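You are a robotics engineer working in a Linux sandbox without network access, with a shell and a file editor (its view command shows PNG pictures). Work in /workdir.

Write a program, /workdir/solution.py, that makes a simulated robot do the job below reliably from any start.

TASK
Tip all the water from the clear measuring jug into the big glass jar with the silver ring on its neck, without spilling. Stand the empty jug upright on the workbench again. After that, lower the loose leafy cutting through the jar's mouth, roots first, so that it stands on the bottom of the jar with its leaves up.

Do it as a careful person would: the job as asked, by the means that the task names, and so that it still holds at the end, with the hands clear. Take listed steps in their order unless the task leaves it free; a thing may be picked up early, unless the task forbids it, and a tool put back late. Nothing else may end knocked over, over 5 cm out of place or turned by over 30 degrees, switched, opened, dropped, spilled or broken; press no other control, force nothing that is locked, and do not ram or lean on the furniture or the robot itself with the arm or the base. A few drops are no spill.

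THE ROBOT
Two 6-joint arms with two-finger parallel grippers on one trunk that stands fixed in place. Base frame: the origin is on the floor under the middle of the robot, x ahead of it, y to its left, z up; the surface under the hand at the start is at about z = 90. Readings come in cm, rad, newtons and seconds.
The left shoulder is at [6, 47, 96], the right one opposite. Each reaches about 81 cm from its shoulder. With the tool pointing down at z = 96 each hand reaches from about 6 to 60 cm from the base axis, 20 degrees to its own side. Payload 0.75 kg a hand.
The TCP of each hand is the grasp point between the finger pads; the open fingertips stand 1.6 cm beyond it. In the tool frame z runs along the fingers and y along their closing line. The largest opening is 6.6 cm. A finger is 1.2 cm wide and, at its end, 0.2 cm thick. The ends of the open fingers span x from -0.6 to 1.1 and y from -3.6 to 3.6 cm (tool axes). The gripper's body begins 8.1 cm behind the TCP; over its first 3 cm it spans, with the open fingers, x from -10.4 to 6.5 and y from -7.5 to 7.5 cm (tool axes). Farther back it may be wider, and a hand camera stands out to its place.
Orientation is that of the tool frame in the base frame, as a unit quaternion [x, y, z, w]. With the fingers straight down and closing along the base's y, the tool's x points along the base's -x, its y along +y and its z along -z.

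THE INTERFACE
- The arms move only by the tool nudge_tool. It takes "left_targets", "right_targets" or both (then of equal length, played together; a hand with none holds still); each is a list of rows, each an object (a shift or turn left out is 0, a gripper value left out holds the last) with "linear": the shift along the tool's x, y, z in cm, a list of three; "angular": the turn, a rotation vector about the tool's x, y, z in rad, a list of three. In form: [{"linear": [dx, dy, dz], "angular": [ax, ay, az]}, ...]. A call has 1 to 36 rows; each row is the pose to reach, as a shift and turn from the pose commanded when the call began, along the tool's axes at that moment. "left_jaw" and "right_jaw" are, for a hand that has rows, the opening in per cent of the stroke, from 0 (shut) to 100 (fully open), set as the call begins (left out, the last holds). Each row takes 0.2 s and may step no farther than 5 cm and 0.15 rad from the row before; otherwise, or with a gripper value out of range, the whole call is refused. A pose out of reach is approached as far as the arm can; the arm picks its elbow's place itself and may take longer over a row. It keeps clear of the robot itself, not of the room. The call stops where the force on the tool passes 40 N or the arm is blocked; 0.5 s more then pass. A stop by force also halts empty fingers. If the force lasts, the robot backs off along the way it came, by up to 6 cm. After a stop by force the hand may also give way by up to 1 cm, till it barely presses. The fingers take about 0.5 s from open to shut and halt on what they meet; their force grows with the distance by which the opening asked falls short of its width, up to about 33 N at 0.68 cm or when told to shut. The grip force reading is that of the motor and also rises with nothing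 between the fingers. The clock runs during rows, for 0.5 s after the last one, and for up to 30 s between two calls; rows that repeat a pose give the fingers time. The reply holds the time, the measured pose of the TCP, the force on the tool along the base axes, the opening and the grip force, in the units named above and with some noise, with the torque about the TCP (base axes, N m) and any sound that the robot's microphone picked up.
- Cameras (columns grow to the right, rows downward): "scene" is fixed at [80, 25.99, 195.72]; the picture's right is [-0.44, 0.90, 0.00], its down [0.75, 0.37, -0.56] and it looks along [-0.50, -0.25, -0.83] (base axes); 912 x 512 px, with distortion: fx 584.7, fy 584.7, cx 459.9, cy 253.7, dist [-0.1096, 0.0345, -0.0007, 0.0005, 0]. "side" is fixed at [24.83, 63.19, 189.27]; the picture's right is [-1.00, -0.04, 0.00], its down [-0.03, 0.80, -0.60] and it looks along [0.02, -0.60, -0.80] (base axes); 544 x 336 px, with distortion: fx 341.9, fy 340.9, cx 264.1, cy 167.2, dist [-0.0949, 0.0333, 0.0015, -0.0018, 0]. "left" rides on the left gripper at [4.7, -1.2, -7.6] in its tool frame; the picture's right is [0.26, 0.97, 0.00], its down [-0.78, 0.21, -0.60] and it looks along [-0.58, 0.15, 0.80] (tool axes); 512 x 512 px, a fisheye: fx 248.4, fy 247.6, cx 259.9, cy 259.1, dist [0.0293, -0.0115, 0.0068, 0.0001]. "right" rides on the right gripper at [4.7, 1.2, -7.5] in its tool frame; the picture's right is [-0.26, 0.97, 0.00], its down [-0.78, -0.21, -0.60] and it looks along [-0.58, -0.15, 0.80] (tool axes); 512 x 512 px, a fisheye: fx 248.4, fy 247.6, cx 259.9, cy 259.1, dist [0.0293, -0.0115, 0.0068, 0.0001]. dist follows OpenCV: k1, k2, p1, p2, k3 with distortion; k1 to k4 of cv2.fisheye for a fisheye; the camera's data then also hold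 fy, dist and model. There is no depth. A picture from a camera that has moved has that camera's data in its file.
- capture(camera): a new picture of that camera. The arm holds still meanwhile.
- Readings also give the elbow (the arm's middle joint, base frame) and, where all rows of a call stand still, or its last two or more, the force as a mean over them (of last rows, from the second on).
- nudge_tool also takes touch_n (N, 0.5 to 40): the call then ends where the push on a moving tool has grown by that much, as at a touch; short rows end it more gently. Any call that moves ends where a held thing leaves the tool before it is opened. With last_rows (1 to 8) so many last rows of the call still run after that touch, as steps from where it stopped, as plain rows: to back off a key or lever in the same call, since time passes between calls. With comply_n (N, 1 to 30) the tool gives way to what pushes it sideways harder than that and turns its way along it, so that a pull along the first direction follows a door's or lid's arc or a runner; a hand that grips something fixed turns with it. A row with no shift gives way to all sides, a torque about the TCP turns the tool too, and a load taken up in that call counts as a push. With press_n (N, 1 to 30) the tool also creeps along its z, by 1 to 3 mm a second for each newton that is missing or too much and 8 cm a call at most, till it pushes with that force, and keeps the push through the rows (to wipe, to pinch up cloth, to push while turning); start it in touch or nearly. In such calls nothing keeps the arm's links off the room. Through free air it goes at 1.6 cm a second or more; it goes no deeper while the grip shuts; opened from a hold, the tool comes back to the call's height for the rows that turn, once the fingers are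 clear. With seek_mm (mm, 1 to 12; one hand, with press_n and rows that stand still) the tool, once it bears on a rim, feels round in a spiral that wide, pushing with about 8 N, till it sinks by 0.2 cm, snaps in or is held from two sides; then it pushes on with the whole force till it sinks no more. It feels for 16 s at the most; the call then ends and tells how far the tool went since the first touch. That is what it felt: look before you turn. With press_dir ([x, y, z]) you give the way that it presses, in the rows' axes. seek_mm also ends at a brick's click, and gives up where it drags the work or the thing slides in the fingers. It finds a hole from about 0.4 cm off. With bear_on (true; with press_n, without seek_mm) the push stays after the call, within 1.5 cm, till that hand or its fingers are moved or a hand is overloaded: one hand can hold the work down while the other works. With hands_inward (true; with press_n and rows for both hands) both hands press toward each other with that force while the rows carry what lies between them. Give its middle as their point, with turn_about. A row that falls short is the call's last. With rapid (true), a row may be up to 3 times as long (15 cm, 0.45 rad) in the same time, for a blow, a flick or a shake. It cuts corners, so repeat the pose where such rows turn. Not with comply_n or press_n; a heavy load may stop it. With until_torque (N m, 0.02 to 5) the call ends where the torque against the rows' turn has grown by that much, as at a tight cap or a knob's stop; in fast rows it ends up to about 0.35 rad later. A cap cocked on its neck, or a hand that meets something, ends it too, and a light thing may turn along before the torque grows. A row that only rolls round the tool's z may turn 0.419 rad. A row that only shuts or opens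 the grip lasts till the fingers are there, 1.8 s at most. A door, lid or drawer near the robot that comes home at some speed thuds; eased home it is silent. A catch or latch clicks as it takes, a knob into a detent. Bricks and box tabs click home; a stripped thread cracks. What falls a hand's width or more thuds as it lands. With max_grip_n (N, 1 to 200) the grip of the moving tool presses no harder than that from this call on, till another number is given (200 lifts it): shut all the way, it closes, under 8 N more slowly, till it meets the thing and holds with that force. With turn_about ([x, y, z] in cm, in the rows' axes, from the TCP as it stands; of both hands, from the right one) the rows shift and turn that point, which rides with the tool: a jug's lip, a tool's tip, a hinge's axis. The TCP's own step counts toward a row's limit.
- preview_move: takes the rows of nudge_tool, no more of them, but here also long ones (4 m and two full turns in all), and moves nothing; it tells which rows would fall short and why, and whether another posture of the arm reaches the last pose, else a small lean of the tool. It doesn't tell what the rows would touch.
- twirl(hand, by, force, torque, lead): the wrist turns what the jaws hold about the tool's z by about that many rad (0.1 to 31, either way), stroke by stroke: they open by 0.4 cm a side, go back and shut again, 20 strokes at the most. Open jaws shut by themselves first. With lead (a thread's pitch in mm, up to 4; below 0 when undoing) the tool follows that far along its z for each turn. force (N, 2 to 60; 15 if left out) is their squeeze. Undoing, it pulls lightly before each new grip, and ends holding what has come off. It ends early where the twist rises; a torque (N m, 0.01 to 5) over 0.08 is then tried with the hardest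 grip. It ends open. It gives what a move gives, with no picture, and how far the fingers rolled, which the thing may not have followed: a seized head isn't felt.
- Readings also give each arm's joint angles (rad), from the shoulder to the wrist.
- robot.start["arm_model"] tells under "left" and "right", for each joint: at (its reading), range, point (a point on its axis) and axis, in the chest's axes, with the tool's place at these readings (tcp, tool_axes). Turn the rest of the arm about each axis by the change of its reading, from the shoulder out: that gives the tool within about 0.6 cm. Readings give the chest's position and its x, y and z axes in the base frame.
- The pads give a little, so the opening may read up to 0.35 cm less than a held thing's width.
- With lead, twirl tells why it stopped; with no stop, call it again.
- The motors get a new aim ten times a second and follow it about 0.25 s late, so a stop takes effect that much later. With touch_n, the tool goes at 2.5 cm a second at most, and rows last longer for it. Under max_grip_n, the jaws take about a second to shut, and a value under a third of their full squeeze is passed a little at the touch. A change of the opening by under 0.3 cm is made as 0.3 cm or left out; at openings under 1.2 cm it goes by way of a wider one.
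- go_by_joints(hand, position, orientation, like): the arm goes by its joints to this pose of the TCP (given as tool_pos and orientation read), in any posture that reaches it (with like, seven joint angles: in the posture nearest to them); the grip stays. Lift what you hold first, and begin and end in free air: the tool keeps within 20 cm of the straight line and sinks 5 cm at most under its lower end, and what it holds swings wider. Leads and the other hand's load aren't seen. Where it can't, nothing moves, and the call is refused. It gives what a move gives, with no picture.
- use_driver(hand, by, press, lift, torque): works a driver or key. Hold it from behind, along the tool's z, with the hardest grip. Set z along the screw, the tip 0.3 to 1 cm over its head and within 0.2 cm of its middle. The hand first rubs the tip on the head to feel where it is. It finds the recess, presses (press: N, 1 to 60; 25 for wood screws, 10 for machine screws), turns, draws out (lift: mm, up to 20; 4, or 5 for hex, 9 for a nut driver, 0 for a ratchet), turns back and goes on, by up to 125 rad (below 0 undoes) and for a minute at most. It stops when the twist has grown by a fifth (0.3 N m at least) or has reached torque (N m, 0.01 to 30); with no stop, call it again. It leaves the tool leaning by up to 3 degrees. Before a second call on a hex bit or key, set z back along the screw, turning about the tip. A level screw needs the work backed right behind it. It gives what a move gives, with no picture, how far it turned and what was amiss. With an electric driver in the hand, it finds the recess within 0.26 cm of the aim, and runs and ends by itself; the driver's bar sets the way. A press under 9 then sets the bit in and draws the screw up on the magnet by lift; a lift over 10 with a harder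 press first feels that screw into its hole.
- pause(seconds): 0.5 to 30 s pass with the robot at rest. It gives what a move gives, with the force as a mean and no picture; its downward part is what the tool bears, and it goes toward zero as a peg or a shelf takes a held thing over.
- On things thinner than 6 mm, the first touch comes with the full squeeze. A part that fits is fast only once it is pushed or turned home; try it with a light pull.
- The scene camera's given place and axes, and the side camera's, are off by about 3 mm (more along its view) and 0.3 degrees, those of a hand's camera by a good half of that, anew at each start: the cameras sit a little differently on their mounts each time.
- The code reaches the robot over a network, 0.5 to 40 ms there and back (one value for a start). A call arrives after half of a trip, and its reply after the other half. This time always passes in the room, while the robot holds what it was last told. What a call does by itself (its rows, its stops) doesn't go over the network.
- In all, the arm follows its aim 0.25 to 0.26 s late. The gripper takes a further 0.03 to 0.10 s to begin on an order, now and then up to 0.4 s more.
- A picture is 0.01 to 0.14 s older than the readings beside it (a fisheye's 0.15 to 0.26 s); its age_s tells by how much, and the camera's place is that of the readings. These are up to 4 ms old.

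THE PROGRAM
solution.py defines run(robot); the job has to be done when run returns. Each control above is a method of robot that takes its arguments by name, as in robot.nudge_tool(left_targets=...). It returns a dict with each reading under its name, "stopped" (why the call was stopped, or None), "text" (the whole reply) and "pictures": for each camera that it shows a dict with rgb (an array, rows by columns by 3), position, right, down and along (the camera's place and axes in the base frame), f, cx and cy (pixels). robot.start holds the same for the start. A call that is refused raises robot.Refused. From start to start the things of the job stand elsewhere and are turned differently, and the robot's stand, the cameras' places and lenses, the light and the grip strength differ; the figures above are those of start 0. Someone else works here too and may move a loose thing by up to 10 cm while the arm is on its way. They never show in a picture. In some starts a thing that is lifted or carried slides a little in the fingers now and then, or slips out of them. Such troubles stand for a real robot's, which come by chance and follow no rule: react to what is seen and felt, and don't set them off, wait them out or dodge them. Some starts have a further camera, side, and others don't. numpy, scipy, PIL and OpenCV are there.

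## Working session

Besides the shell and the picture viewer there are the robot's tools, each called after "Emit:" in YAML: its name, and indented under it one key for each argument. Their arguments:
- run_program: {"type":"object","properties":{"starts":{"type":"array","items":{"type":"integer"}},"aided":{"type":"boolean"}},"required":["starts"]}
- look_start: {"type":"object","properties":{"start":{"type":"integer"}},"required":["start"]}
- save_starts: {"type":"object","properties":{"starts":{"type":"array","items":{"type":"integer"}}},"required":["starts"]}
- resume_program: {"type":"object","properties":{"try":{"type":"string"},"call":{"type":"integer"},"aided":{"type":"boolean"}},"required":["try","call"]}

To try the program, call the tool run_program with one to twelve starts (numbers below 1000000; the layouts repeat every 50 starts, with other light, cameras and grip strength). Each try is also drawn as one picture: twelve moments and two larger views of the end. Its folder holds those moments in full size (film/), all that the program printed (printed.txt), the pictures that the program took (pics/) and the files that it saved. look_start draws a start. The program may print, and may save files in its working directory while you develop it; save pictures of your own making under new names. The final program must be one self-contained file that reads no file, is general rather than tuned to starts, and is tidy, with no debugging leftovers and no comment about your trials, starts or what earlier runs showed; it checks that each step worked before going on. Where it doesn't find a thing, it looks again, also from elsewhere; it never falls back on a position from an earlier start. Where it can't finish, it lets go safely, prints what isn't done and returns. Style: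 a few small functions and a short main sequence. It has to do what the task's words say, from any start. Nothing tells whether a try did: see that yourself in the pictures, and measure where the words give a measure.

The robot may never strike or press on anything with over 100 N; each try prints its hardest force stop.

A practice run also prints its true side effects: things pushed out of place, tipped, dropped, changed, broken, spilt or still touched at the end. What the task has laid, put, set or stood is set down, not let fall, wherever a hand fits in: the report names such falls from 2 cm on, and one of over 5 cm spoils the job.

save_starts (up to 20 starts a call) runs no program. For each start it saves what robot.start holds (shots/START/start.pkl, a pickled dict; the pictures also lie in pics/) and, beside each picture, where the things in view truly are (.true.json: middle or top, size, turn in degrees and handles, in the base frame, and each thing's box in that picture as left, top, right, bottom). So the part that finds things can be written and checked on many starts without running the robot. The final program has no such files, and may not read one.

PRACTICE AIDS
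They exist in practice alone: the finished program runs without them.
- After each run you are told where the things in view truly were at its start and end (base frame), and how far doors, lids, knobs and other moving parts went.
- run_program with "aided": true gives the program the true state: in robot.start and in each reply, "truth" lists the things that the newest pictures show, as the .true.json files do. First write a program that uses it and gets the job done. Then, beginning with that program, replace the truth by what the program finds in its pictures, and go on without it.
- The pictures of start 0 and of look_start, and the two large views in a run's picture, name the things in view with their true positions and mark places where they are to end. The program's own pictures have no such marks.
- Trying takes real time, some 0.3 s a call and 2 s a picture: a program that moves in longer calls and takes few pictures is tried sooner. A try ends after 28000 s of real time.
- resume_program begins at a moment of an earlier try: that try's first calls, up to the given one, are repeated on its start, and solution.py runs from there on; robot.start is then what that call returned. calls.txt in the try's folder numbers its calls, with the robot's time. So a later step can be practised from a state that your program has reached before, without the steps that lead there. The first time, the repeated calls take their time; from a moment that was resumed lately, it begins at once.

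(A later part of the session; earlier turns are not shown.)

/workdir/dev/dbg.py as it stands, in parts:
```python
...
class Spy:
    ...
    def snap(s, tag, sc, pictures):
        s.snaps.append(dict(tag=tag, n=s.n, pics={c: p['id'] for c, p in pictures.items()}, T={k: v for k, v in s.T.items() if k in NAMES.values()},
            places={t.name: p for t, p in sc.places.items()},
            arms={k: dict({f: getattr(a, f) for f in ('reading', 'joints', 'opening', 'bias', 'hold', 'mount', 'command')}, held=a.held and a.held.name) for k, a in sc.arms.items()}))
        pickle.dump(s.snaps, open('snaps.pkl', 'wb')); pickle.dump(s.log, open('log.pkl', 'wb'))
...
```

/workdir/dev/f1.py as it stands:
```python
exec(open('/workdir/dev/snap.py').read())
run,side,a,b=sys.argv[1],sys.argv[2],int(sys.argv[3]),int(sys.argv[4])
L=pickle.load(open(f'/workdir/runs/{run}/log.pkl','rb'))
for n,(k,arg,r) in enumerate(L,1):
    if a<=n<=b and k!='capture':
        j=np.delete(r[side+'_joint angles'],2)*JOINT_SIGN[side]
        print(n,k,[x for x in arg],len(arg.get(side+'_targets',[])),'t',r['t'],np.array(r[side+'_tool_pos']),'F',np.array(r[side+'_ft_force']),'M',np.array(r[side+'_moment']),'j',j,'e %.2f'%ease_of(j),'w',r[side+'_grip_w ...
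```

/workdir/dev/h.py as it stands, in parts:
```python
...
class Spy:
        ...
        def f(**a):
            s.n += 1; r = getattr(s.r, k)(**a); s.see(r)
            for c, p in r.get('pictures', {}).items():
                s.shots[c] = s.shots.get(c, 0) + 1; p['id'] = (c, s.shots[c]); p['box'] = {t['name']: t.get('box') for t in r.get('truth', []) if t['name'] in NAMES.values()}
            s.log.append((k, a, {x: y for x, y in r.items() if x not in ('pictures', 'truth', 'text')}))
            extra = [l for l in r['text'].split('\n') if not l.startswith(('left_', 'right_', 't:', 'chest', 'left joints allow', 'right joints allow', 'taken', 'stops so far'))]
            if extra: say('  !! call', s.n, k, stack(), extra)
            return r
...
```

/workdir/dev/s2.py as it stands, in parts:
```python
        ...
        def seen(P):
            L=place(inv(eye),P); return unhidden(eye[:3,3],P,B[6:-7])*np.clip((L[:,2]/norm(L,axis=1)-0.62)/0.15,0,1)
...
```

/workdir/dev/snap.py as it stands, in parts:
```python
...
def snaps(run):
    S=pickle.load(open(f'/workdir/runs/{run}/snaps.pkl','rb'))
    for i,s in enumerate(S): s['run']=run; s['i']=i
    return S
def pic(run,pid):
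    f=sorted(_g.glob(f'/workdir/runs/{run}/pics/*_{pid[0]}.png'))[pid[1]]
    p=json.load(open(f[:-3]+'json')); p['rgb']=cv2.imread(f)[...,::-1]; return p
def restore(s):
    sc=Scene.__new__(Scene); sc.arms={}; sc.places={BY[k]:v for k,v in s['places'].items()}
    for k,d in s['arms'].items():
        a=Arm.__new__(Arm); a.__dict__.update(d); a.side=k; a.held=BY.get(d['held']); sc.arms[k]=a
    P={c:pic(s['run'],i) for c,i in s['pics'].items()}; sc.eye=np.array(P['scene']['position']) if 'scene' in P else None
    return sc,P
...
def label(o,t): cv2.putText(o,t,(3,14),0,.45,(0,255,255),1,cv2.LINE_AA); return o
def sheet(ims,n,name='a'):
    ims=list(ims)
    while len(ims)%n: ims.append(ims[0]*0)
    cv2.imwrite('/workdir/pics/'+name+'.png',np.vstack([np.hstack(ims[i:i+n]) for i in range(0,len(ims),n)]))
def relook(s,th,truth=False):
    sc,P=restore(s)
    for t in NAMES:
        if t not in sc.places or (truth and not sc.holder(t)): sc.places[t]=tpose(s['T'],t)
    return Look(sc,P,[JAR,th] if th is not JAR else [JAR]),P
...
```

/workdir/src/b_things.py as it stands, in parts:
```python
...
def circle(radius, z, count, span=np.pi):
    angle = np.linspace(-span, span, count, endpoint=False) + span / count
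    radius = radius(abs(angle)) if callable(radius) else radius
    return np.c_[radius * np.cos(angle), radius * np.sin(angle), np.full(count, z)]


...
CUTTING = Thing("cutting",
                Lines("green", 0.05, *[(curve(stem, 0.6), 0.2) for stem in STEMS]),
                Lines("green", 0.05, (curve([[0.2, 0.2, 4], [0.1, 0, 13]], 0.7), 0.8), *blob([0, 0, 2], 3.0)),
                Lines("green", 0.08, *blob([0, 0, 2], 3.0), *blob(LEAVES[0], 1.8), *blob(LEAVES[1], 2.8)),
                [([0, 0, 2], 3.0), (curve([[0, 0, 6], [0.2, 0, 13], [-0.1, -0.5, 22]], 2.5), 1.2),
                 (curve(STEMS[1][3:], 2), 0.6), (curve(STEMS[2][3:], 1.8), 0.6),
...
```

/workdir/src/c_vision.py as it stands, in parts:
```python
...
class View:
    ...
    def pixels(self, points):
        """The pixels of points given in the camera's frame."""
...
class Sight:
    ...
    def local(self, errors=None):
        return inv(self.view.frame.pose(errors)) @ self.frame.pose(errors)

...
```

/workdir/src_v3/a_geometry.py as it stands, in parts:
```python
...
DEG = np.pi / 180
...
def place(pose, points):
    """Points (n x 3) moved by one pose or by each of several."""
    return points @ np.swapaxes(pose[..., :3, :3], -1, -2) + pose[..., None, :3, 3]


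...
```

View /workdir/runs/015_start7/film.png

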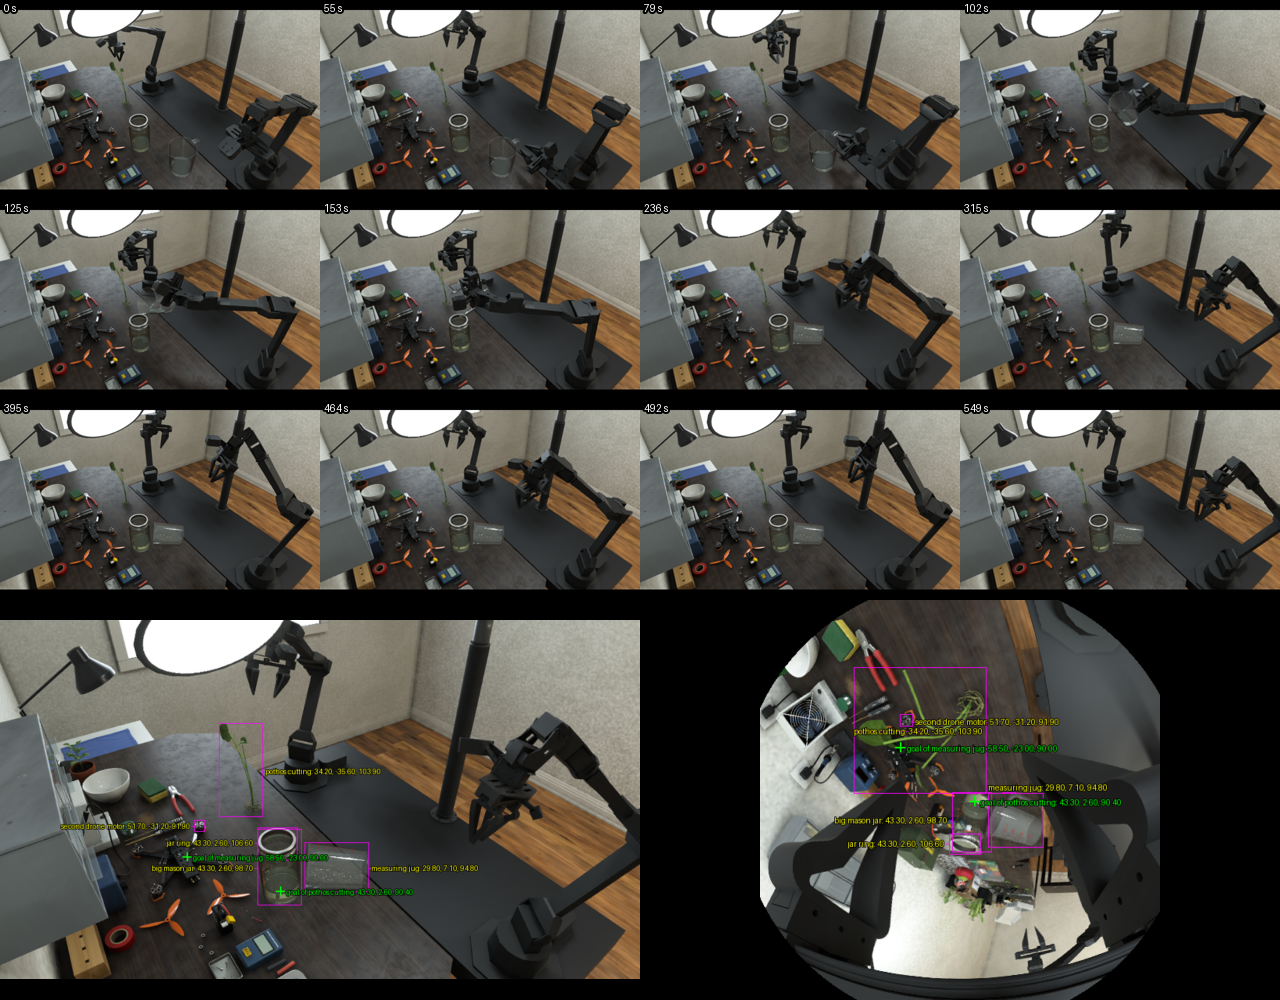

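```bash
cd /workdir; cat > dev/t1.py <<'E'
exec(open('/workdir/dev/snap.py').read())
ims=[]
for run,ii in (('015_start10',[3,4,6,13]),('015_start7',[4,7,13,14]),('014_start29',[12,19,21,22])):
    S=snaps(run)
    for i in ii:
        p=pic(run,S[i]['pics']['left']); o=cv2.resize(np.ascontiguousarray(p['rgb'][130:430,110:410,::-1]),(340,340),interpolation=cv2.INTER_CUBIC)
        ims.append(label(np.clip(255*(o/255.)**.75,0,255).astype(np.uint8),f"{run} {i} w {S[i]['arms']['left']['opening']}"))
sheet(ims,4)
E
python dev/t1.py; python dev/f1.py 015_start10 left 24 33 | cut -c1-200;  python dev/f1.py 015_start10 left 88 99 | cut -c1-200
```

```text
25 nudge_tool ['left_targets'] 5 t 60.2 [44.31 23.02 98.22] F [-11.2   8.9   6.1] M [0.65 0.19 0.17] j [-0.56 -0.01  1.99  0.01  0.51 -0.03] e 1.04 w 3.1 0.0
26 nudge_tool ['left_targets'] 3 t 61.4 [44.52 22.8  98.26] F [-11.6   7.5   7.2] M [ 0.57 -0.46  0.3 ] j [-0.56 -0.    1.98  0.01  0.51 -0.04] e 1.04 w 3.1 0.1
27 nudge_tool ['left_targets'] 3 t 62.5 [44.53 22.78 98.26] F [-4.   4.4 11.7] M [ 0.74 -0.18  0.23] j [-0.56 -0.    1.98  0.01  0.51 -0.04] e 1.04 w 3.1 0.0
28 nudge_tool ['left_targets'] 3 t 63.7 [44.49 22.7  98.26] F [-1.6  2.7 17. ] M [ 1.08 -0.43  0.35] j [-0.56 -0.    1.98  0.01  0.51 -0.04] e 1.04 w 3.1 0.0
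29 nudge_tool ['left_targets'] 3 t 64.8 [44.36 22.62 98.26] F [ 0.8  1.3 16.5] M [ 1.04 -0.63  0.26] j [-0.56 -0.01  1.99 -0.    0.51 -0.02] e 1.03 w 3.1 0.0
30 nudge_tool ['left_targets', 'left_jaw'] 5 t 66.5 [44.33 22.62 98.24] F [ 3.3 -0.8 16.3] M [ 1.07 -0.14  0.03] j [-0.56 -0.01  1.99 -0.01  0.51 -0.02] e 1.03 w 0.92 27.3
31 nudge_tool ['left_targets'] 6 t 68.3 [ 43.41  22.76 100.47] F [  0.6  -1.  -13.7] M [-0.38 -0.27 -0.03] j [-0.57 -0.02  1.89 -0.02  0.71 -0.05] e 1.84 w 0.92 26.9
32 nudge_tool ['left_targets'] 9 t 70.6 [ 44.12  22.81 104.63] F [ 1.8 -4.2 -6.5] M [ 0.1   0.25 -0.06] j [-0.56 -0.08  1.85 -0.01  0.71 -0.01] e 1.86 w 1.45 0.8
33 pause ['seconds'] 0 t 71.6 [ 44.14  22.87 104.74] F [ 4.2 -2.8 -5.3] M [-0.02  0.22 -0.04] j [-0.56 -0.08  1.85 -0.02  0.71 -0.  ] e 1.86 w 0.85 26.7
89 nudge_tool ['left_targets'] 15 t 148.2 [ 32.07   2.76 125.85] F [ 8.7 -9.5  4.4] M [ 0.15 -0.1   0.06] j [-0.76 -0.01  1.48 -1.25  0.84  0.08] e 1.94 w 0.83 27.3
90 nudge_tool ['left_targets'] 8 t 150.3 [ 32.93   3.53 126.49] F [ 2.2 -4.8  0.5] M [ 0.13 -0.14  0.45] j [-0.73 -0.01  1.49 -1.33  0.86  0.09] e 1.98 w 0.81 26.6
91 nudge_tool ['left_targets'] 8 t 152.4 [ 33.56   4.32 127.16] F [-5.6  2.6 -1.1] M [ 0.13 -0.18  0.44] j [-0.69 -0.01  1.49 -1.4   0.89  0.09] e 2.00 w 0.81 26.7
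92 pause ['seconds'] 0 t 153.4 [ 33.57   4.31 127.13] F [-6.8  1.8 -2.5] M [ 0.1  -0.18  0.43] j [-0.69 -0.01  1.49 -1.4   0.89  0.09] e 2.00 w 0.81 27.5
96 nudge_tool ['left_targets'] 14 t 158.6 [ 34.73   4.35 127.08] F [ 0.9 -0.1  4.8] M [ 0.2  -0.17 -0.45] j [-0.68  0.01  1.55 -1.59  0.86  0.18] e 2.24 w 0.81 26.8
97 nudge_tool ['left_targets'] 8 t 160.7 [ 36.04   5.01 126.92] F [-3.2 -1.1  1.8] M [ 0.23 -0.08  0.45] j [-0.64  0.02  1.55 -1.65  0.89  0.17] e 2.26 w 0.81 27.0
98 nudge_tool ['left_targets'] 8 t 162.9 [ 36.74   5.79 127.13] F [-2.1 -2.3  2.6] M [ 0.25 -0.04  0.45] j [-0.62  0.03  1.56 -1.71  0.92  0.17] e 2.31 w 0.81 27.2
99 nudge_tool ['left_targets'] 8 t 165.4 [ 37.94   6.61 127.4 ] F [ 2.1 -1.1  1.7] M [ 0.09 -0.03 -0.08] j [-0.59  0.04  1.57 -1.78  0.95  0.16] e 2.32 w 0.0 21.4
```

View /workdir/pics/a.png

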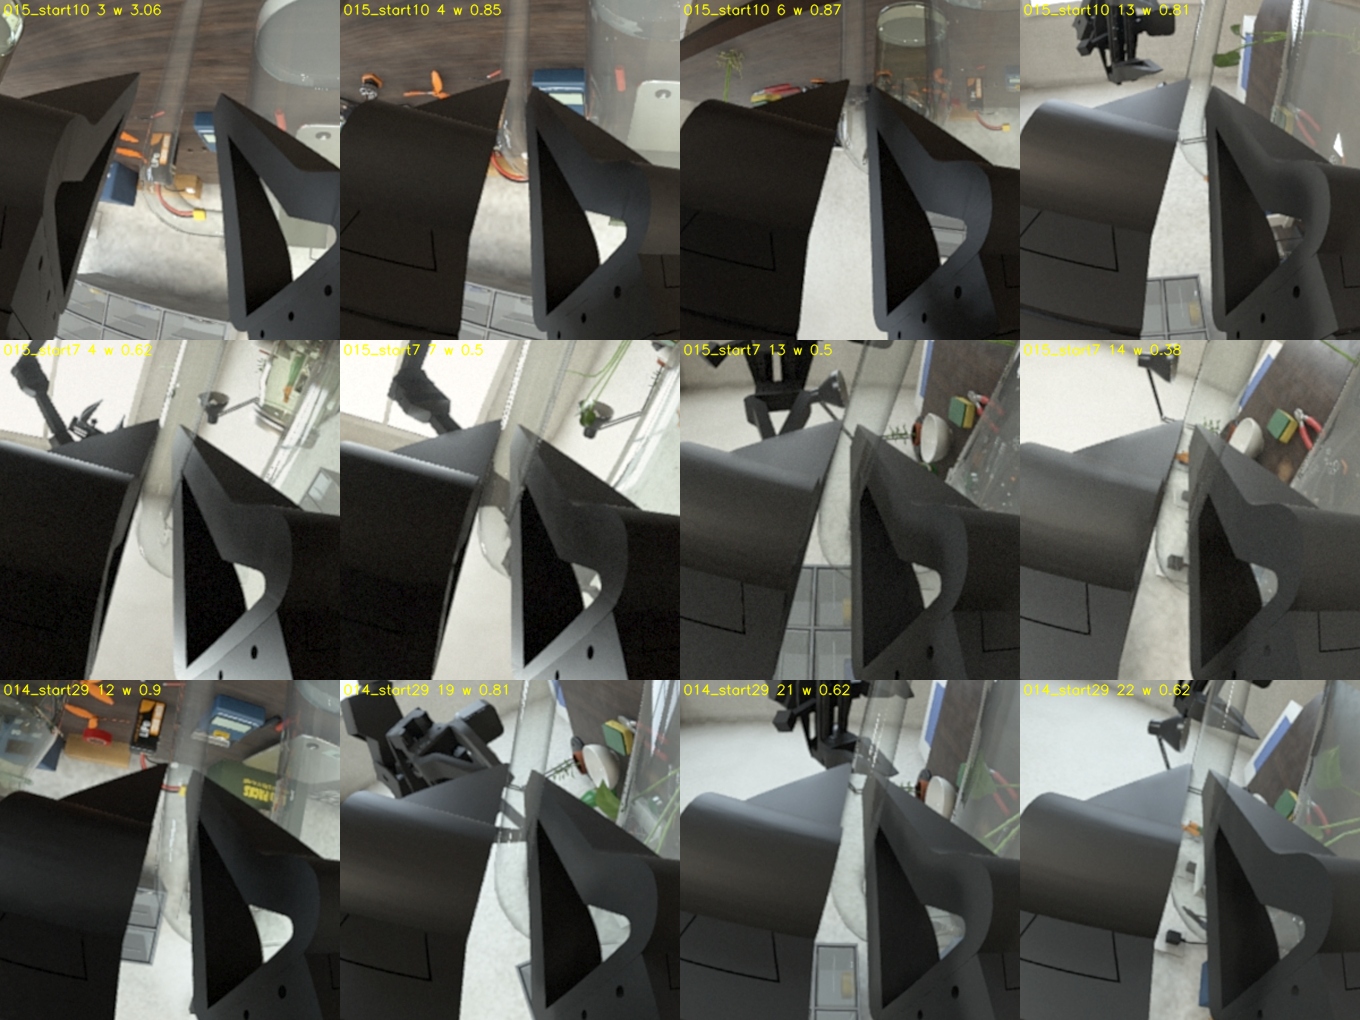

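```bash
cd /workdir; cat > dev/g1.py <<'E'
exec(open('/workdir/dev/snap.py').read())
runs=sorted(f.split('/')[-2] for a in sys.argv[1:] for f in _g.glob(f'/workdir/runs/{a}*/snaps.pkl'))
for run in runs:
    S=snaps(run); L=pickle.load(open(f'/workdir/runs/{run}/log.pkl','rb'))
    for name in 'jug','cutting':
        H=[(a,s,k) for s in S for k,a in s['arms'].items() if a['held']==name]
        if len(H)<4: continue
        side=H[-1][2]; f=lambda a:(lambda g:'(%.1f %.1f %.1f d%.0f w%.2f)'%(g[0,3],g[1,3]*(-np.sign(g[1,2]) if name=='jug' else 1),g[2,3],-np.arcsin(g[2,2])/DEG,a['opening']))(inv(a['hold']))
        odd=[(n,r[side+'_grip_width'],r[side+'_gripper_force']) for n,(k,a,r) in enumerate(L,1) if H[0][1]['n']-7<n<H[-1][1]['n'] and side+'_gripper_force' in r and r[side+'_gripper_force']<15 and r[side+'_grip_width']<2.5]
        if name=='jug' or odd: print(run[4:],name,*[f(H[i][0]) for i in (0,2,len(H)//2,-2,-1)],L[H[1][1]['n']-3][2].get(side+'_gripper_force'),odd[:4])
E
python dev/g1.py 013 014 015; python dev/lg.py 015_start14 20 | cut -c1-250
```

```text
start0 jug (9.5 0.2 9.2 d54 w0.96) (9.5 0.2 9.2 d54 w0.96) (9.5 0.2 9.2 d54 w0.96) (9.5 0.2 9.2 d54 w0.92) (9.5 0.2 9.2 d54 w0.80) None []
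start1 jug (9.6 0.3 9.4 d5 w0.82) (9.6 0.3 9.4 d5 w0.82) (9.6 0.3 9.4 d5 w0.82) (9.6 0.3 9.4 d5 w0.79) (9.6 0.3 9.4 d5 w0.79) None []
start26 jug (9.5 0.3 9.7 d5 w0.81) (9.5 0.3 9.7 d5 w0.81) (9.3 0.6 10.0 d5 w0.81) (9.5 0.3 9.7 d5 w0.62) (9.5 0.3 9.7 d5 w0.62) None []
start29 jug (9.3 0.6 10.4 d35 w0.96) (9.3 0.6 10.4 d35 w0.96) (9.3 0.6 10.4 d35 w0.96) (9.3 0.6 10.4 d35 w0.93) (9.3 0.6 10.4 d35 w0.93) None []
start6 jug (9.9 0.6 9.6 d45 w0.85) (9.9 0.6 9.6 d45 w0.85) (9.9 0.6 9.6 d45 w0.85) (9.9 0.6 9.6 d45 w0.80) (9.9 0.6 9.6 d45 w0.80) None []
start9 jug (9.5 0.5 9.9 d36 w0.96) (9.5 0.5 9.9 d36 w0.96) (9.5 0.5 9.9 d36 w0.96) (9.5 0.5 9.9 d36 w0.94) (9.5 0.5 9.9 d36 w0.94) None []
start0 jug (9.4 0.2 8.4 d55 w0.96) (9.7 0.9 7.8 d54 w0.96) (9.9 0.9 8.8 d53 w0.96) (9.9 0.6 9.1 d54 w0.92) (9.9 0.5 9.0 d52 w0.92) None []
start1 jug (9.4 0.3 9.9 d5 w0.82) (9.6 -0.1 9.7 d6 w0.82) (9.5 -0.1 9.8 d3 w0.82) (9.5 -0.2 10.1 d4 w0.79) (9.5 -0.5 10.1 d4 w0.79) None []
start29 jug (9.5 0.4 9.4 d35 w0.90) (9.8 0.1 9.6 d33 w0.87) (9.9 0.2 9.9 d25 w0.81) (10.0 -0.1 9.5 d26 w0.62) (9.9 -0.3 9.8 d24 w0.62) None []
start6 jug (9.5 0.1 8.8 d45 w0.95) (9.6 0.6 8.8 d46 w0.93) (9.6 1.3 8.8 d46 w0.93) (9.8 1.3 8.6 d45 w0.93) (9.6 1.2 8.5 d43 w0.90) None []
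start9 jug (9.6 0.4 8.9 d45 w0.94) (9.6 0.6 8.9 d45 w0.94) (9.7 -0.1 8.6 d43 w0.94) (9.8 -0.4 8.5 d46 w0.88) (9.7 -0.4 8.5 d44 w0.91) None []
start10 jug (9.5 0.3 8.6 d54 w0.85) (9.7 0.5 8.9 d42 w0.87) (10.3 1.3 10.9 d42 w0.87) (10.0 1.7 11.4 d38 w0.83) (10.0 2.2 12.0 d36 w0.81) None [(32, 1.45, 0.8)]
start11 jug (9.4 0.3 8.7 d45 w0.95) (9.6 0.1 8.6 d47 w0.95) (9.6 -0.1 8.7 d48 w0.95) (9.5 -0.4 8.9 d48 w0.92) (9.5 -0.6 9.0 d47 w0.92) None []
start12 jug (9.3 0.3 9.8 d5 w0.61) (9.5 0.4 10.4 d8 w0.61) (9.6 0.3 10.4 d9 w0.61) (9.5 0.1 10.2 d7 w0.59) (9.4 -0.3 10.1 d8 w0.59) None []
start13 jug (9.6 0.3 9.2 d35 w0.81) (9.5 -0.0 9.1 d35 w0.81) (9.5 0.2 9.3 d33 w0.81) (9.5 -0.3 9.2 d33 w0.78) (9.5 -0.4 9.0 d35 w0.78) None []
start14 jug (9.6 0.4 8.4 d55 w0.95) (9.3 1.2 8.6 d55 w0.95) (9.3 1.0 8.7 d56 w0.95) (9.4 0.9 8.7 d57 w0.92) (9.5 0.7 8.5 d59 w0.94) None []
start2 jug (9.5 0.3 9.8 d15 w0.83) (9.6 -0.2 9.9 d18 w0.83) (9.8 0.2 10.7 d15 w0.83) (9.6 -0.0 10.1 d20 w0.79) (9.6 -0.2 10.0 d20 w0.79) None []
start26 jug (9.5 0.2 9.5 d25 w0.83) (9.8 0.2 9.5 d26 w0.83) (9.8 -0.4 9.7 d25 w0.63) (9.8 -0.5 9.9 d23 w0.62) (9.8 -0.1 10.2 d24 w0.62) None []
start3 jug (9.3 0.3 9.4 d35 w0.82) (9.6 -0.2 9.1 d35 w0.82) (9.6 0.4 9.0 d31 w0.82) (9.6 0.2 9.5 d31 w0.80) (9.6 -0.2 9.3 d31 w0.63) None []
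start4 jug (9.5 0.2 9.3 d35 w0.95) (9.7 0.5 9.2 d36 w0.95) (9.8 0.4 9.0 d38 w0.95) (9.6 0.7 9.1 d32 w0.92) (9.7 0.7 9.4 d33 w0.92) None []
start5 jug (9.6 0.2 9.6 d15 w0.81) (9.8 -0.4 9.8 d14 w0.82) (9.8 -0.8 9.6 d14 w0.82) (9.7 -1.0 9.9 d20 w0.79) (9.8 -0.7 9.7 d19 w0.79) None []
start7 jug (9.3 0.2 9.7 d5 w0.62) (9.5 0.1 9.4 d5 w0.62) (9.8 -0.5 10.4 d3 w0.50) (9.7 -0.8 10.5 d4 w0.50) (9.6 -0.8 10.6 d3 w0.38) None []
start8 jug (9.4 0.3 9.1 d45 w0.95) (9.5 0.5 9.2 d52 w0.95) (9.7 0.2 8.8 d46 w0.95) (9.5 0.4 8.8 d44 w0.93) (9.5 0.2 9.2 d44 w0.93) None []
015_start14 end 299 t 501.4 real 1253 [([3
  plans jug0.46left,[9.5,0.6,8.61],55,52 jug0.98left,[9.39,1.08,8.48],56,58 cutting0.28right,[-9.,-2.65,20.4],20,34 cutting0.98right,[-8.69,-2.68,20.49],21,35 cutting0.28right,[-9.,-2.65,20.4],5,23 cutting0.99right,[-8.73,-2.64,20.45],5,23
  pour 46:1.8/3.9 57:0.8/3.4 69:0.5/2.8 77:1.0/3.1 100:0.9/1.5 maxerr 0.7 | plant 0.4/18.5 2.7/17.2 1.3/18.3 0.4/18.7
   !! moved 27 measuring jug [31.0, 36.7, 97.2] 75.0 -> [31.4, 36.6, 97.2] 71.0 tilt 0
   !! moved 28 measuring jug [31.4, 36.6, 97.2] 71.0 -> [31.7, 37.0, 97.2] 72.0 tilt 0
   release jug est z -0.25 true -0.09999999999999432 tilt 1 Fz [4.1, 3.3, 4.3, 5.6, 5.3, 4.6, 5.3, 1.4, 3.9, 12.5]
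   !! moved 184 big mason jar [33.1, 6.1, 98.7] -49.0 -> [33.4, 6.2, 98.8] -49.0 tilt 2
   !! moved 185 big mason jar [33.4, 6.2, 98.8] -49.0 -> [34.6, 7.4, 99.3] -49.0 tilt 13
   !! moved 194 big mason jar [34.6, 7.5, 99.3] -49.0 -> [33.1, 6.1, 98.7] -48.0 tilt 0
   release cutting est z 0.02 true -0.09999999999999432 tilt 1 Fz [8.7, 6.3, 5.7, 6.5, 5.1, 5.3, 7.6, 3.1, 8.7, 10.8]
   !! call 284 nudge_tool plant ['heard: thud', 'stopped in row 5 (right hand): the held thing left the tool; the commanded pose is now the measured one']
   release cutting est z 16.42 true 0.4000000000000057 tilt 0 Fz [0.7, 1.0, 7.7, -0.3, 3.2, 0.0]
  PRINT plant: the jar has moved // plant: the right arm was stopped: stopped in row 5 (right hand): the held thing left the tool; the commanded pose is now the measured one
```

```bash
cd /workdir; grep -n 'plant' runs/015_start14/log.txt | grep -v 'survey\|grip\|let_go' | sed -E 's/ev [0-9.]+ //' | cut -c1-270; python dev/f1.py 015_start14 right 176 194 | sed -E "s/\['right_targets'\]//" | cut -c1-200; python dev/f1.py 015_start14 right 274 286 | sed -E "s/\['right_targets'\]//"| cut -c1-200
```

```text
31:21 n157 t253 plant>fetch jar/s:1.00*1.0 jar/l:1.00*1.0 jar/r:0.00*0.1 cut/s:0.86*0.9 cut/l:0.70*0.9 cut/r:1.00*0.7 | tilt 1 true [  5.68 -25.72   5.33] err [ 0.51 -0.36 -0.39] was [ 0.41 -0.76 -0.3 ] rot [-0. -0. -2.] w 0.18 b [ 1.  -0.  -0.2  0.6  1.   4.2]
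33:22 n164 t264 plant>fetch jar/s:1.00*1.0 jar/l:1.00*1.0 jar/r:0.00*0.1 cut/s:0.86*0.9 cut/l:0.80*0.9 cut/r:0.99*0.7 | tilt 0 true [  6.02 -25.77   5.8 ] err [ 0.23 -0.25 -0.41] was [ 0.27  0.09 -0.49] rot [ 0.  0. -2.] w 0.18 b [ 1.  -0.2 -0.4  0.5  1.5  4. ]
34:23 n169 t270 plant>fetch jar/s:1.00*1.0 jar/l:1.00*1.0 jar/r:0.88*0.5 cut/s:0.96*0.9 cut/l:0.70*0.7 cut/r:0.98*0.7 | tilt 1 true [  2.51 -11.13  16.16] err [ 0.14 -0.09 -0.19] was [ 0.23 -0.52 -0.58] rot [-0. -0. -1.] w 0.18 b [ 0.7  0.1 -0.4 -1.3  2.1  2.7]
35:24 n174 t275 plant>fetch jar/s:0.96*1.0 jar/l:0.95*1.0 cut/s:0.92*1.0 cut/l:0.97*0.7 cut/r:0.99*0.7 | tilt 1 true [ 0.02  0.17 19.87] err [ 0.1  -0.07 -0.02] was [ 0.1  -0.22 -0.46] rot [-1. -0.  0.] w 0.18 b [ 0.4  0.2 -0.5 -2.6  1.3  1.1]
36:25 n181 t280 plant jar/s:1.00*1.0 jar/l:0.97*1.0 jar/r:0.00*0.2 cut/s:0.97*0.9 cut/l:0.98*0.8 cut/r:1.00*0.8 | tilt 1 true [-0.3  -0.24 18.53] err [ 0.12  0.01 -0.11] was [0.26 0.07 0.07] rot [-0. -0.  0.] w 0.18 b [ 0.5  0.2 -0.5 -2.8  1.8  1.5]
39:26 n189 t288 plant jar/s:0.96*1.0 jar/l:0.81*0.9 jar/r:0.57*1.0 cut/s:0.96*0.9 cut/l:0.99*0.9 cut/r:1.00*0.7 | tilt 15 true [ 1.86  1.98 17.23] err [-1.12 -1.28 -0.91] was [-4.44 -4.29 -3.05] rot [-0.  1. -0.] w 0.18 b [ 1.1  0.  -0.3 -1.9  0.6  2.1]
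52:34 n250 t414 plant>fetch jar/s:1.00*1.0 jar/l:0.99*1.0 cut/s:0.87*0.9 cut/l:0.72*0.9 cut/r:0.97*0.6 | tilt 1 true [  6.1  -26.52   5.36] err [ 0.3  -0.12 -0.26] was [ 0.33 -0.56 -0.08] rot [-0. -0. -2.] w 0.18 b [ 1.2 -0.5 -0.3  2.2  4.5  2.6]
54:35 n257 t424 plant>fetch jar/s:1.00*1.0 jar/l:1.00*1.0 cut/s:0.84*0.9 cut/l:0.82*1.0 cut/r:0.97*0.6 | tilt 0 true [  6.43 -26.5    5.8 ] err [ 0.06 -0.15 -0.23] was [-0.    0.29 -0.28] rot [ 0.  0. -2.] w 0.18 b [ 1.1 -0.7 -0.4  2.2  4.4  2. ]
55:36 n262 t430 plant>fetch jar/s:1.00*1.0 jar/l:1.00*1.0 cut/s:0.95*0.9 cut/l:0.81*0.8 cut/r:0.97*0.6 | tilt 1 true [  2.6  -11.39  15.14] err [ 0.13 -0.11 -0.18] was [ 0.32 -0.48 -0.18] rot [-0. -0. -2.] w 0.18 b [ 1.1 -0.6 -0.3  1.7  4.4  2.4]
56:37 n267 t434 plant>fetch jar/s:0.90*1.0 jar/l:0.97*1.0 cut/s:0.94*1.0 cut/l:0.66*0.7 cut/r:0.97*0.6 | tilt 1 true [ 0.09  0.36 19.67] err [-0.02 -0.04 -0.08] was [-0.13 -0.25 -0.43] rot [-0.  0. -2.] w 0.18 b [ 0.8 -0.3 -0.3  0.3  3.7  1.6]
57:38 n276 t443 plant jar/s:0.99*1.0 jar/l:0.98*1.0 cut/s:0.93*1.0 cut/l:0.71*0.8 cut/r:0.97*0.6 | tilt 4 true [-0.92 -0.91 18.3 ] err [ 0.14  0.11 -0.09] was [0.99 0.95 0.58] rot [ 0. -1. -2.] w 0.18 b [ 0.8 -0.4 -0.3  0.3  4.3  1.8]
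58:39 n282 t447 plant jar/s:0.98*1.0 jar/l:0.98*1.0 cut/s:0.95*0.9 cut/l:0.69*0.8 cut/r:0.97*0.6 | tilt 1 true [ 0.21 -0.36 18.67] err [-0.02  0.12 -0.07] was [-0.18  0.31  0.03] rot [ 1.  0. -1.] w 0.18 b [ 0.8 -0.5 -0.3  0.8  4.   1.9]
59:  !! call 284 nudge_tool plant ['heard: thud', 'stopped in row 5 (right hand): the held thing left the tool; the commanded pose is now the measured one']
176 nudge_tool  4 t 278.1 [ 27.87   0.16 128.88] F [ 5.7 19.  11.4] M [ 0.2  -0.01  0.26] j [ 1.36  0.07  1.15 -0.77  0.97  0.74] e 0.85 w 0.18 26.1
177 nudge_tool  4 t 279.4 [ 27.67  -0.18 129.21] F [ 2.  12.3  4.3] M [-0.02 -0.03 -0.05] j [ 1.36  0.06  1.15 -0.76  0.98  0.73] e 0.86 w 0.18 25.8
178 pause ['seconds'] 0 t 280.4 [ 27.66  -0.19 129.22] F [ 1.1 11.8  4.4] M [ 0.01 -0.04 -0.06] j [ 1.36  0.05  1.15 -0.76  0.98  0.73] e 0.86 w 0.18 26.2
182 nudge_tool  4 t 282.6 [ 27.65  -0.21 128.4 ] F [ 3.9 18.8 13.3] M [-0.26  0.26 -0.25] j [ 1.36  0.04  1.21 -0.81  0.95  0.78] e 1.02 w 0.18 26.3
183 nudge_tool  4 t 283.9 [ 27.5   -0.37 127.95] F [ 1.4 17.2 13.3] M [-0.22  0.11 -0.28] j [ 1.37  0.02  1.26 -0.83  0.91  0.82] e 1.18 w 0.18 25.6
184 nudge_tool  5 t 285.4 [ 27.44  -0.5  127.15] F [0.  6.9 9.6] M [ 0.15 -0.15  0.05] j [ 1.37  0.    1.31 -0.85  0.88  0.85] e 1.34 w 0.18 25.8
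185 nudge_tool  6 t 287.1 [ 27.55  -0.29 124.92] F [0.6 6.8 9.8] M [-0.15 -0.05 -0.25] j [ 1.36  0.    1.37 -0.87  0.86  0.9 ] e 1.56 w 0.18 26.3
186 pause ['seconds'] 0 t 288.1 [ 27.55  -0.29 124.89] F [-0.8  6.4  8.8] M [-0.11  0.   -0.31] j [ 1.36  0.    1.37 -0.87  0.85  0.9 ] e 1.56 w 0.18 26.3
190 pause ['seconds'] 0 t 290.1 [ 27.56  -0.28 124.8 ] F [-1.3  4.7  7.4] M [-0.08 -0.03 -0.25] j [ 1.36  0.    1.38 -0.87  0.85  0.9 ] e 1.56 w 0.18 25.8
194 nudge_tool  32 t 298.1 [ 28.01  -1.69 129.32] F [ -4.2 -17.5 -18.4] M [ 0.21 -0.19  0.1 ] j [ 1.32  0.11  0.97 -0.58  1.19  0.53] e 0.45 w 0.18 25.9
277 nudge_tool  4 t 445.3 [ 25.69   0.99 130.56] F [ 3.2 17.9  7.7] M [-0.02  0.1   0.14] j [ 1.5   0.06  1.38 -1.55  0.94  1.45] e 1.58 w 0.18 26.0
278 nudge_tool  3 t 446.4 [ 25.6    1.14 130.02] F [ 1.3  9.  -0.3] M [-0.01 -0.09  0.27] j [ 1.5   0.06  1.4  -1.57  0.93  1.47] e 1.66 w 0.18 25.6
279 pause ['seconds'] 0 t 447.4 [ 25.54   1.13 130.02] F [ 3.1  5.9 -1.4] M [ 0.01 -0.09  0.32] j [ 1.5   0.06  1.4  -1.56  0.93  1.46] e 1.66 w 0.18 26.4
283 nudge_tool  4 t 450.2 [ 25.47   1.2  129.24] F [ 2.2 12.7  3.2] M [-0.01 -0.11  0.21] j [ 1.5   0.06  1.43 -1.59  0.94  1.51] e 1.77 w 0.18 26.1
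284 nudge_tool  5 t 452.3 [ 25.41   1.2  127.84] F [-0.7  0.9  0. ] M [ 0.03 -0.01 -0.11] j [ 1.5   0.06  1.48 -1.62  0.94  1.57] e 1.96 w 0.0 20.1
285 nudge_tool ['right_targets', 'right_jaw'] 5 t 454.1 [ 25.4    1.2  127.86] F [-0.4 -3.7 -2.8] M [-0.02 -0.04  0.02] j [ 1.5   0.06  1.48 -1.62  0.94  1.56] e 1.95 w 3.09 0.1
286 nudge_tool  3 t 455.2 [ 24.3    1.11 127.02] F [ 2.2 17.8  6. ] M [-0.01  0.06  0.38] j [ 1.53  0.05  1.51 -1.62  0.97  1.57] e 2.07 w 3.09 0.0
```

```bash
cd /workdir; cat > dev/t1.py <<'E'
exec(open('/workdir/dev/snap.py').read())
ims=[]
def ortho(run,i,cam,origin,u,v,R=5,S=330):
    L,P=relook(snaps(run)[i],CUTTING); x=L.sights[CUTTING,cam]; loc=x.local(); eye=inv(loc)[:3,3]-[0,0,2]
    if u is None:
        d=eye/norm(eye); u=np.cross([0,0,1],d); u/=norm(u); v=np.cross(d,u)
    g=np.linspace(-R,R,S); pts=np.array(origin)+g[None,:,None]*np.array(u)-g[:,None,None]*np.array(v)
    px=x.view.pixels(place(loc,pts.reshape(-1,3))).reshape(S,S,2).astype(np.float32)
    o=cv2.remap(np.ascontiguousarray(P[cam]['rgb'][...,::-1]),px,None,cv2.INTER_CUBIC); o=np.clip(255*(o/255.)**.7,0,255).astype(np.uint8)
    cv2.circle(o,(S//2,S//2),int(3.6*S/2/R),(0,0,255),1); cv2.circle(o,(S//2,S//2),2,(0,0,255),-1)
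    return label(o,f'{run[4:]} {i} {cam[0]} az{np.arctan2(eye[1],eye[0])/DEG:.0f} el{np.arcsin(eye[2]/norm(eye))/DEG:.0f} d{norm(eye):.0f}')
C=[]
for run in ['015_start14','015_start2','015_start3','015_start4','015_start5','015_start8','015_start11','015_start12','015_start13']:
    for s in snaps(run):
        if s['tag'] in('plant>fetch>grip','plant>fetch','plant') and 'cutting' in s['places']:
            sc,P=restore(s) if False else (None,None)
            for k,a in s['arms'].items():
                held=[b for b in s['arms'].values() if b['held']=='cutting']
                w=held[0]['reading']@held[0]['bias']@held[0]['hold'] if held else s['places']['cutting']
                cam=a['reading']@a['bias']@a['mount']; e=(inv(w)@cam)[:3,3]-[0,0,2]; q=(inv(cam)@w)[:3,3]
                if q[2]/norm(q)>.62 and (w[2,3]<100 or w[2,3]>108): C.append((norm(e),np.arcsin(e[2]/norm(e))/DEG,np.arctan2(e[1],e[0])/DEG,run,s['i'],k))
top=sorted([c for c in C if c[1]>55],key=lambda c:c[0]); seen=set()
for c in top:
    if c[3] in seen: continue
    seen.add(c[3]); ims.append(ortho(*c[3:],[0,0,1.5],[1,0,0],[0,1,0]))
    if len(ims)==4: break
side=sorted([c for c in C if c[1]<52],key=lambda c:c[0]); seen=set()
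for c in side:
    if c[3] in seen: continue
    seen.add(c[3]); ims.append(ortho(*c[3:],[0,0,2],None,None))
    if len(ims)==8: break
sheet(ims,4)
E
python dev/t1.py; python dev/lg.py 015 0 | grep 'plant\|start' | grep -v plans | sed -E 's/pour.*\|//' | paste - - | cut -c1-150
```

```text
015_start10 end 176 t 553.6 real 1528 [([5	   plant 
  PRINT pour: the left arm was stopped: stopped in row 8 (left hand): the held thing left the tool; the commanded pose is now the measured one // pour
   plant 0.5/19.1 0.3/14.2 0.3/7.4 0.1/3.7	015_start12 end 216 t 329.9 real 986 [([42
   plant 0.4/18.9 0.3/14.0 0.5/8.9 0.3/2.3	015_start13 end 222 t 325.8 real 1067 [([3
   plant 0.5/18.7 0.4/13.5 0.5/7.6 0.3/4.0	015_start14 end 299 t 501.4 real 1253 [([3
   plant 0.4/18.5 2.7/17.2 1.3/18.3 0.4/18.7	  PRINT plant: the jar has moved // plant: the right arm was stopped: stopped in row 5 (right hand): the 
015_start2 end 214 t 331.4 real 1084 [([4	   plant 0.1/19.0 0.3/14.4 0.3/7.3 0.3/4.3
015_start26 end 404 t 759.1 real 1260 [([4	   plant 0.4/18.5 0.2/14.4 0.4/7.2 0.3/4.3
015_start3 end 227 t 345.1 real 1052 [([3	   plant 0.6/18.7 0.2/14.5 0.5/7.0 1.1/3.5
015_start4 end 230 t 356.9 real 1058 [([4	   plant 0.4/18.9 0.2/14.2 0.1/7.4 0.3/4.2
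015_start5 end 212 t 316.2 real 1044 [([3	   plant 0.3/18.9 0.2/14.2 0.6/8.1 0.3/4.1
015_start7 end 178 t 549.0 real 1605 [([2	   plant 
  PRINT pour: the jug is not seen in the fingers // pour: the jug is not to be found // pour: the jug is not to be found // pour: the jug is not to be
   plant 0.3/18.8 0.5/13.4 0.2/7.0 0.4/2.7	
```

View /workdir/pics/a.png

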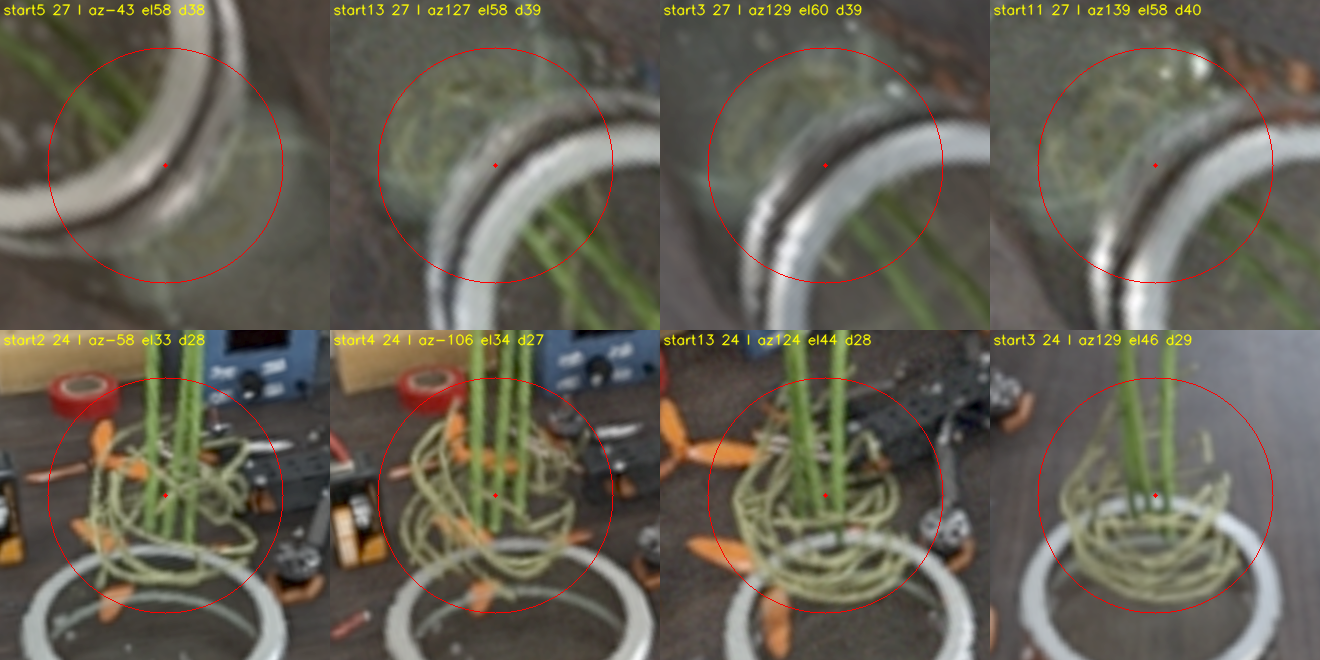

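```bash
cd /workdir; python - <<'E'
import pickle
S=pickle.load(open('runs/015_start14/snaps.pkl','rb'))
print(S[0]['T']['pothos cutting']); print(S[0]['T']['big mason jar'])
E
python dev/lg.py 015 9 | grep -v 'plans\|  pour \|PRINT' | awk '/start/{s=($1!~/start(7|10|14)$/)} s' | sed -E 's/measuring //; s/pothos //; s/([0-9]\.[0-9]{2})[0-9]+/\1/g' | cut -c1-160
```

```text
{'name': 'pothos cutting', 'centre': [35.5, -23.6, 103.9], 'size': [15.9, 10.2, 27.8], 'yaw': 15.0, 'tilt': 0, 'foot_top_z': [90.0, 117.8]}
{'name': 'big mason jar', 'centre': [33.1, 6.1, 98.7], 'size': [9.8, 9.8, 17.4], 'yaw': -49.0, 'tilt': 0, 'foot_top_z': [90.0, 107.4]}
015_start11 end 225 t 354.8 real 1079 [([3
   release jug est z -0.49 true 0.0 tilt 0 Fz [1.3, -5.7, 4.5, 3.7, 3.2, 4.4, 5.2, 2.7, 4.2, 8.8]
   !! moved 155 cutting [29.4, -13.2, 103.9] -23.0 -> [28.7, -13.5, 104.5] -23.0 tilt 5
   release cutting est z 0.32 true 0.29 tilt 0 Fz [4.9, -0.3, -4.2, -3.3, 4.9, 6.2, 3.4, 5.6, 4.0, 7.5]
   !! moved 216 cutting [31.2, 6.4, 104.3] -62.0 -> [30.7, 6.2, 104.3] -57.0 tilt 1
015_start12 end 216 t 329.9 real 986 [([42
   release jug est z -0.30 true -0.29 tilt 2 Fz [-2.0, 5.3, 5.1, 4.5, 4.9, 3.6, 7.0, 8.3, 8.1, 13.2]
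   !! moved 123 jug [41.8, 23.1, 97.4] 180.0 -> [42.2, 23.2, 97.2] 180.0 tilt 0
   !! moved 156 cutting [35.8, -22.3, 103.9] -53.0 -> [35.1, -21.8, 104.7] -55.0 tilt 6
   release cutting est z 0.45 true 0.40 tilt 0 Fz [4.5, 6.0, 5.2, 5.3, 5.2, 8.6]
015_start13 end 222 t 325.8 real 1067 [([3
   !! moved 29 jug [38.0, 30.2, 97.2] 6.0 -> [38.3, 30.1, 97.2] 7.0 tilt 0
   release jug est z 0.13 true 0.40 tilt 1 Fz [6.1, 3.3, 4.1, -1.4, 0.9, 4.4, -2.2, -0.1, 3.6, 4.1]
   !! moved 121 jug [38.7, 30.5, 97.8] 6.0 -> [38.9, 30.3, 97.2] -1.0 tilt 0
   release cutting est z 0.40 true 0.29 tilt 1 Fz [-0.3, -1.5, -2.1, 4.9, 2.3, 5.1, 5.3, 2.7, 5.4, 6.0, 6.7, 9.9]
015_start2 end 214 t 331.4 real 1084 [([4
   release jug est z -0.40 true -0.09 tilt 1 Fz [0.2, -7.6, -4.1, 4.9, 3.8, 3.3, 3.9, 6.1, 5.9, 9.1]
   !! moved 152 cutting [39.2, -17.2, 103.9] 134.0 -> [39.2, -17.5, 103.9] 133.0 tilt 0
   release cutting est z 0.16 true 0.29 tilt 1 Fz [5.8, 1.9, 6.0, 5.7, 5.9, 8.5, 9.5]
015_start26 end 404 t 759.1 real 1260 [([4
   release jug est z 0.10 true -0.09 tilt 1 Fz [4.6, 4.3, 4.9, 5.0, 0.8, -6.9, 0.1, -8.0, -6.9, -7.0]
   !! call 102 nudge_tool pour ['stopped in row 4 (right hand): the force on the tool passed its limit at 40 N (the readings are from after the stop); the comma
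   release jug est z 0.70 true 0.70 tilt 1 Fz [-9.9, -11.0, -6.4, -4.3, -5.8, -3.7, -5.2, -5.2, -2.8, -3.3, 0.2, 0.7, 1.7, 4.3]
   !! moved 127 jug [44.5, 15.8, 98.1] -176.0 -> [44.3, 15.9, 97.2] -175.0 tilt 0
   release jug est z -0.37 true -0.20 tilt 2 Fz [3.7, 0.8, -4.2, -4.4, 2.4, 0.3, 1.2, 1.8, -0.4, -2.1, -0.1, 2.5, 2.0, 8.7]
   !! moved 269 jug [43.9, 16.4, 97.3] -174.0 -> [44.2, 16.3, 97.2] -173.0 tilt 0
   !! moved 305 cutting [55.5, -20.9, 103.9] -71.0 -> [55.4, -20.6, 104.6] -72.0 tilt 6
   release cutting est z 0.55 true -0.20 tilt 7 Fz [-1.9, -2.6, 1.4, 0.6, -0.5, 1.9]
   !! moved 309 cutting [54.9, -20.5, 104.8] -68.0 -> [54.1, -19.7, 104.3] -67.0 tilt 3
015_start3 end 227 t 345.1 real 1052 [([3
   release jug est z -0.10 true 0.0 tilt 1 Fz [3.6, 0.9, -6.4, 3.7, 4.6, 3.2, 5.1, 3.8, 5.3, 8.9]
   !! moved 160 cutting [33.2, -18.6, 103.9] -21.0 -> [33.0, -18.9, 104.4] -17.0 tilt 4
   release cutting est z -0.97 true 0.20 tilt 2 Fz [-0.2, -3.2, 1.7, 5.1, 3.6, 6.5, 5.6, 3.7, 3.2, 6.8]
   !! moved 217 cutting [35.8, -1.5, 104.3] -45.0 -> [36.1, 0.2, 104.6] -67.0 tilt 9
   !! moved 218 big mason jar [40.5, -2.6, 98.8] -111.0 -> [40.3, -2.8, 98.8] -111.0 tilt 2
   !! moved 218 cutting [36.1, 0.2, 104.6] -67.0 -> [36.0, -0.1, 104.5] -71.0 tilt 10
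   !! moved 219 big mason jar [40.3, -2.8, 98.8] -111.0 -> [40.7, -2.7, 98.7] -111.0 tilt 0
   !! moved 219 cutting [36.0, -0.1, 104.5] -71.0 -> [36.5, -0.2, 105.9] -82.0 tilt 15
   !! moved 220 cutting [36.5, -0.2, 105.9] -82.0 -> [36.8, 0.4, 104.6] -50.0 tilt 3
015_start4 end 230 t 356.9 real 1058 [([4
   !! moved 28 jug [46.8, 26.9, 97.2] -91.0 -> [47.2, 26.9, 97.2] -89.0 tilt 0
   release jug est z -0.55 true 0.0 tilt 0 Fz [-8.7, -11.8, -5.0, -1.8, -1.2, 1.4, 2.1, 4.9, 0.4, 5.2, 1.3, 6.1, 6.5, 7.4]
   !! moved 167 cutting [41.1, -38.7, 103.9] 164.0 -> [41.5, -39.1, 104.3] 158.0 tilt 4
   release cutting est z 0.30 true 0.29 tilt 0 Fz [2.6, 3.9, 5.1, 5.5, 5.4, 7.3]
   !! moved 221 cutting [38.6, 1.9, 104.3] -90.0 -> [38.3, 2.0, 104.3] -86.0 tilt 1
   !! moved 222 cutting [38.3, 2.0, 104.3] -86.0 -> [37.9, 1.8, 104.4] -91.0 tilt 4
   !! moved 223 cutting [37.9, 1.8, 104.4] -91.0 -> [39.2, 2.3, 104.3] -93.0 tilt 0
015_start5 end 212 t 316.2 real 1044 [([3
   release jug est z -0.24 true 0.0 tilt 0 Fz [0.9, -3.7, -2.4, 6.8, 4.9, 5.0, 5.9, 6.2, 7.1, 10.0]
   !! moved 151 cutting [29.4, -25.8, 103.9] 139.0 -> [29.5, -25.3, 104.0] 141.0 tilt 2
   release cutting est z 0.32 true 0.40 tilt 0 Fz [5.4, 3.3, 6.4, 4.3, 5.3, 7.5, 8.9]
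015_start8 end 220 t 323.2 real 1049 [([3
   !! moved 26 jug [32.1, 33.5, 97.2] -158.0 -> [32.7, 33.2, 97.2] -157.0 tilt 0
   release jug est z -0.14 true -0.09 tilt 1 Fz [9.5, 5.0, 1.6, -9.3, 6.1, 4.1, 5.3, 6.3, 6.8, 10.7]
   !! moved 154 cutting [33.1, -26.1, 103.9] 77.0 -> [33.4, -26.4, 104.3] 81.0 tilt 3
   !! moved 189 big mason jar [28.5, -8.6, 98.7] -115.0 -> [28.4, -8.3, 98.7] -115.0 tilt 0
   release cutting est z 0.38 true 0.40 tilt 0 Fz [5.8, 5.2, 5.9, 6.1, 6.6, 4.2, 10.4]
```

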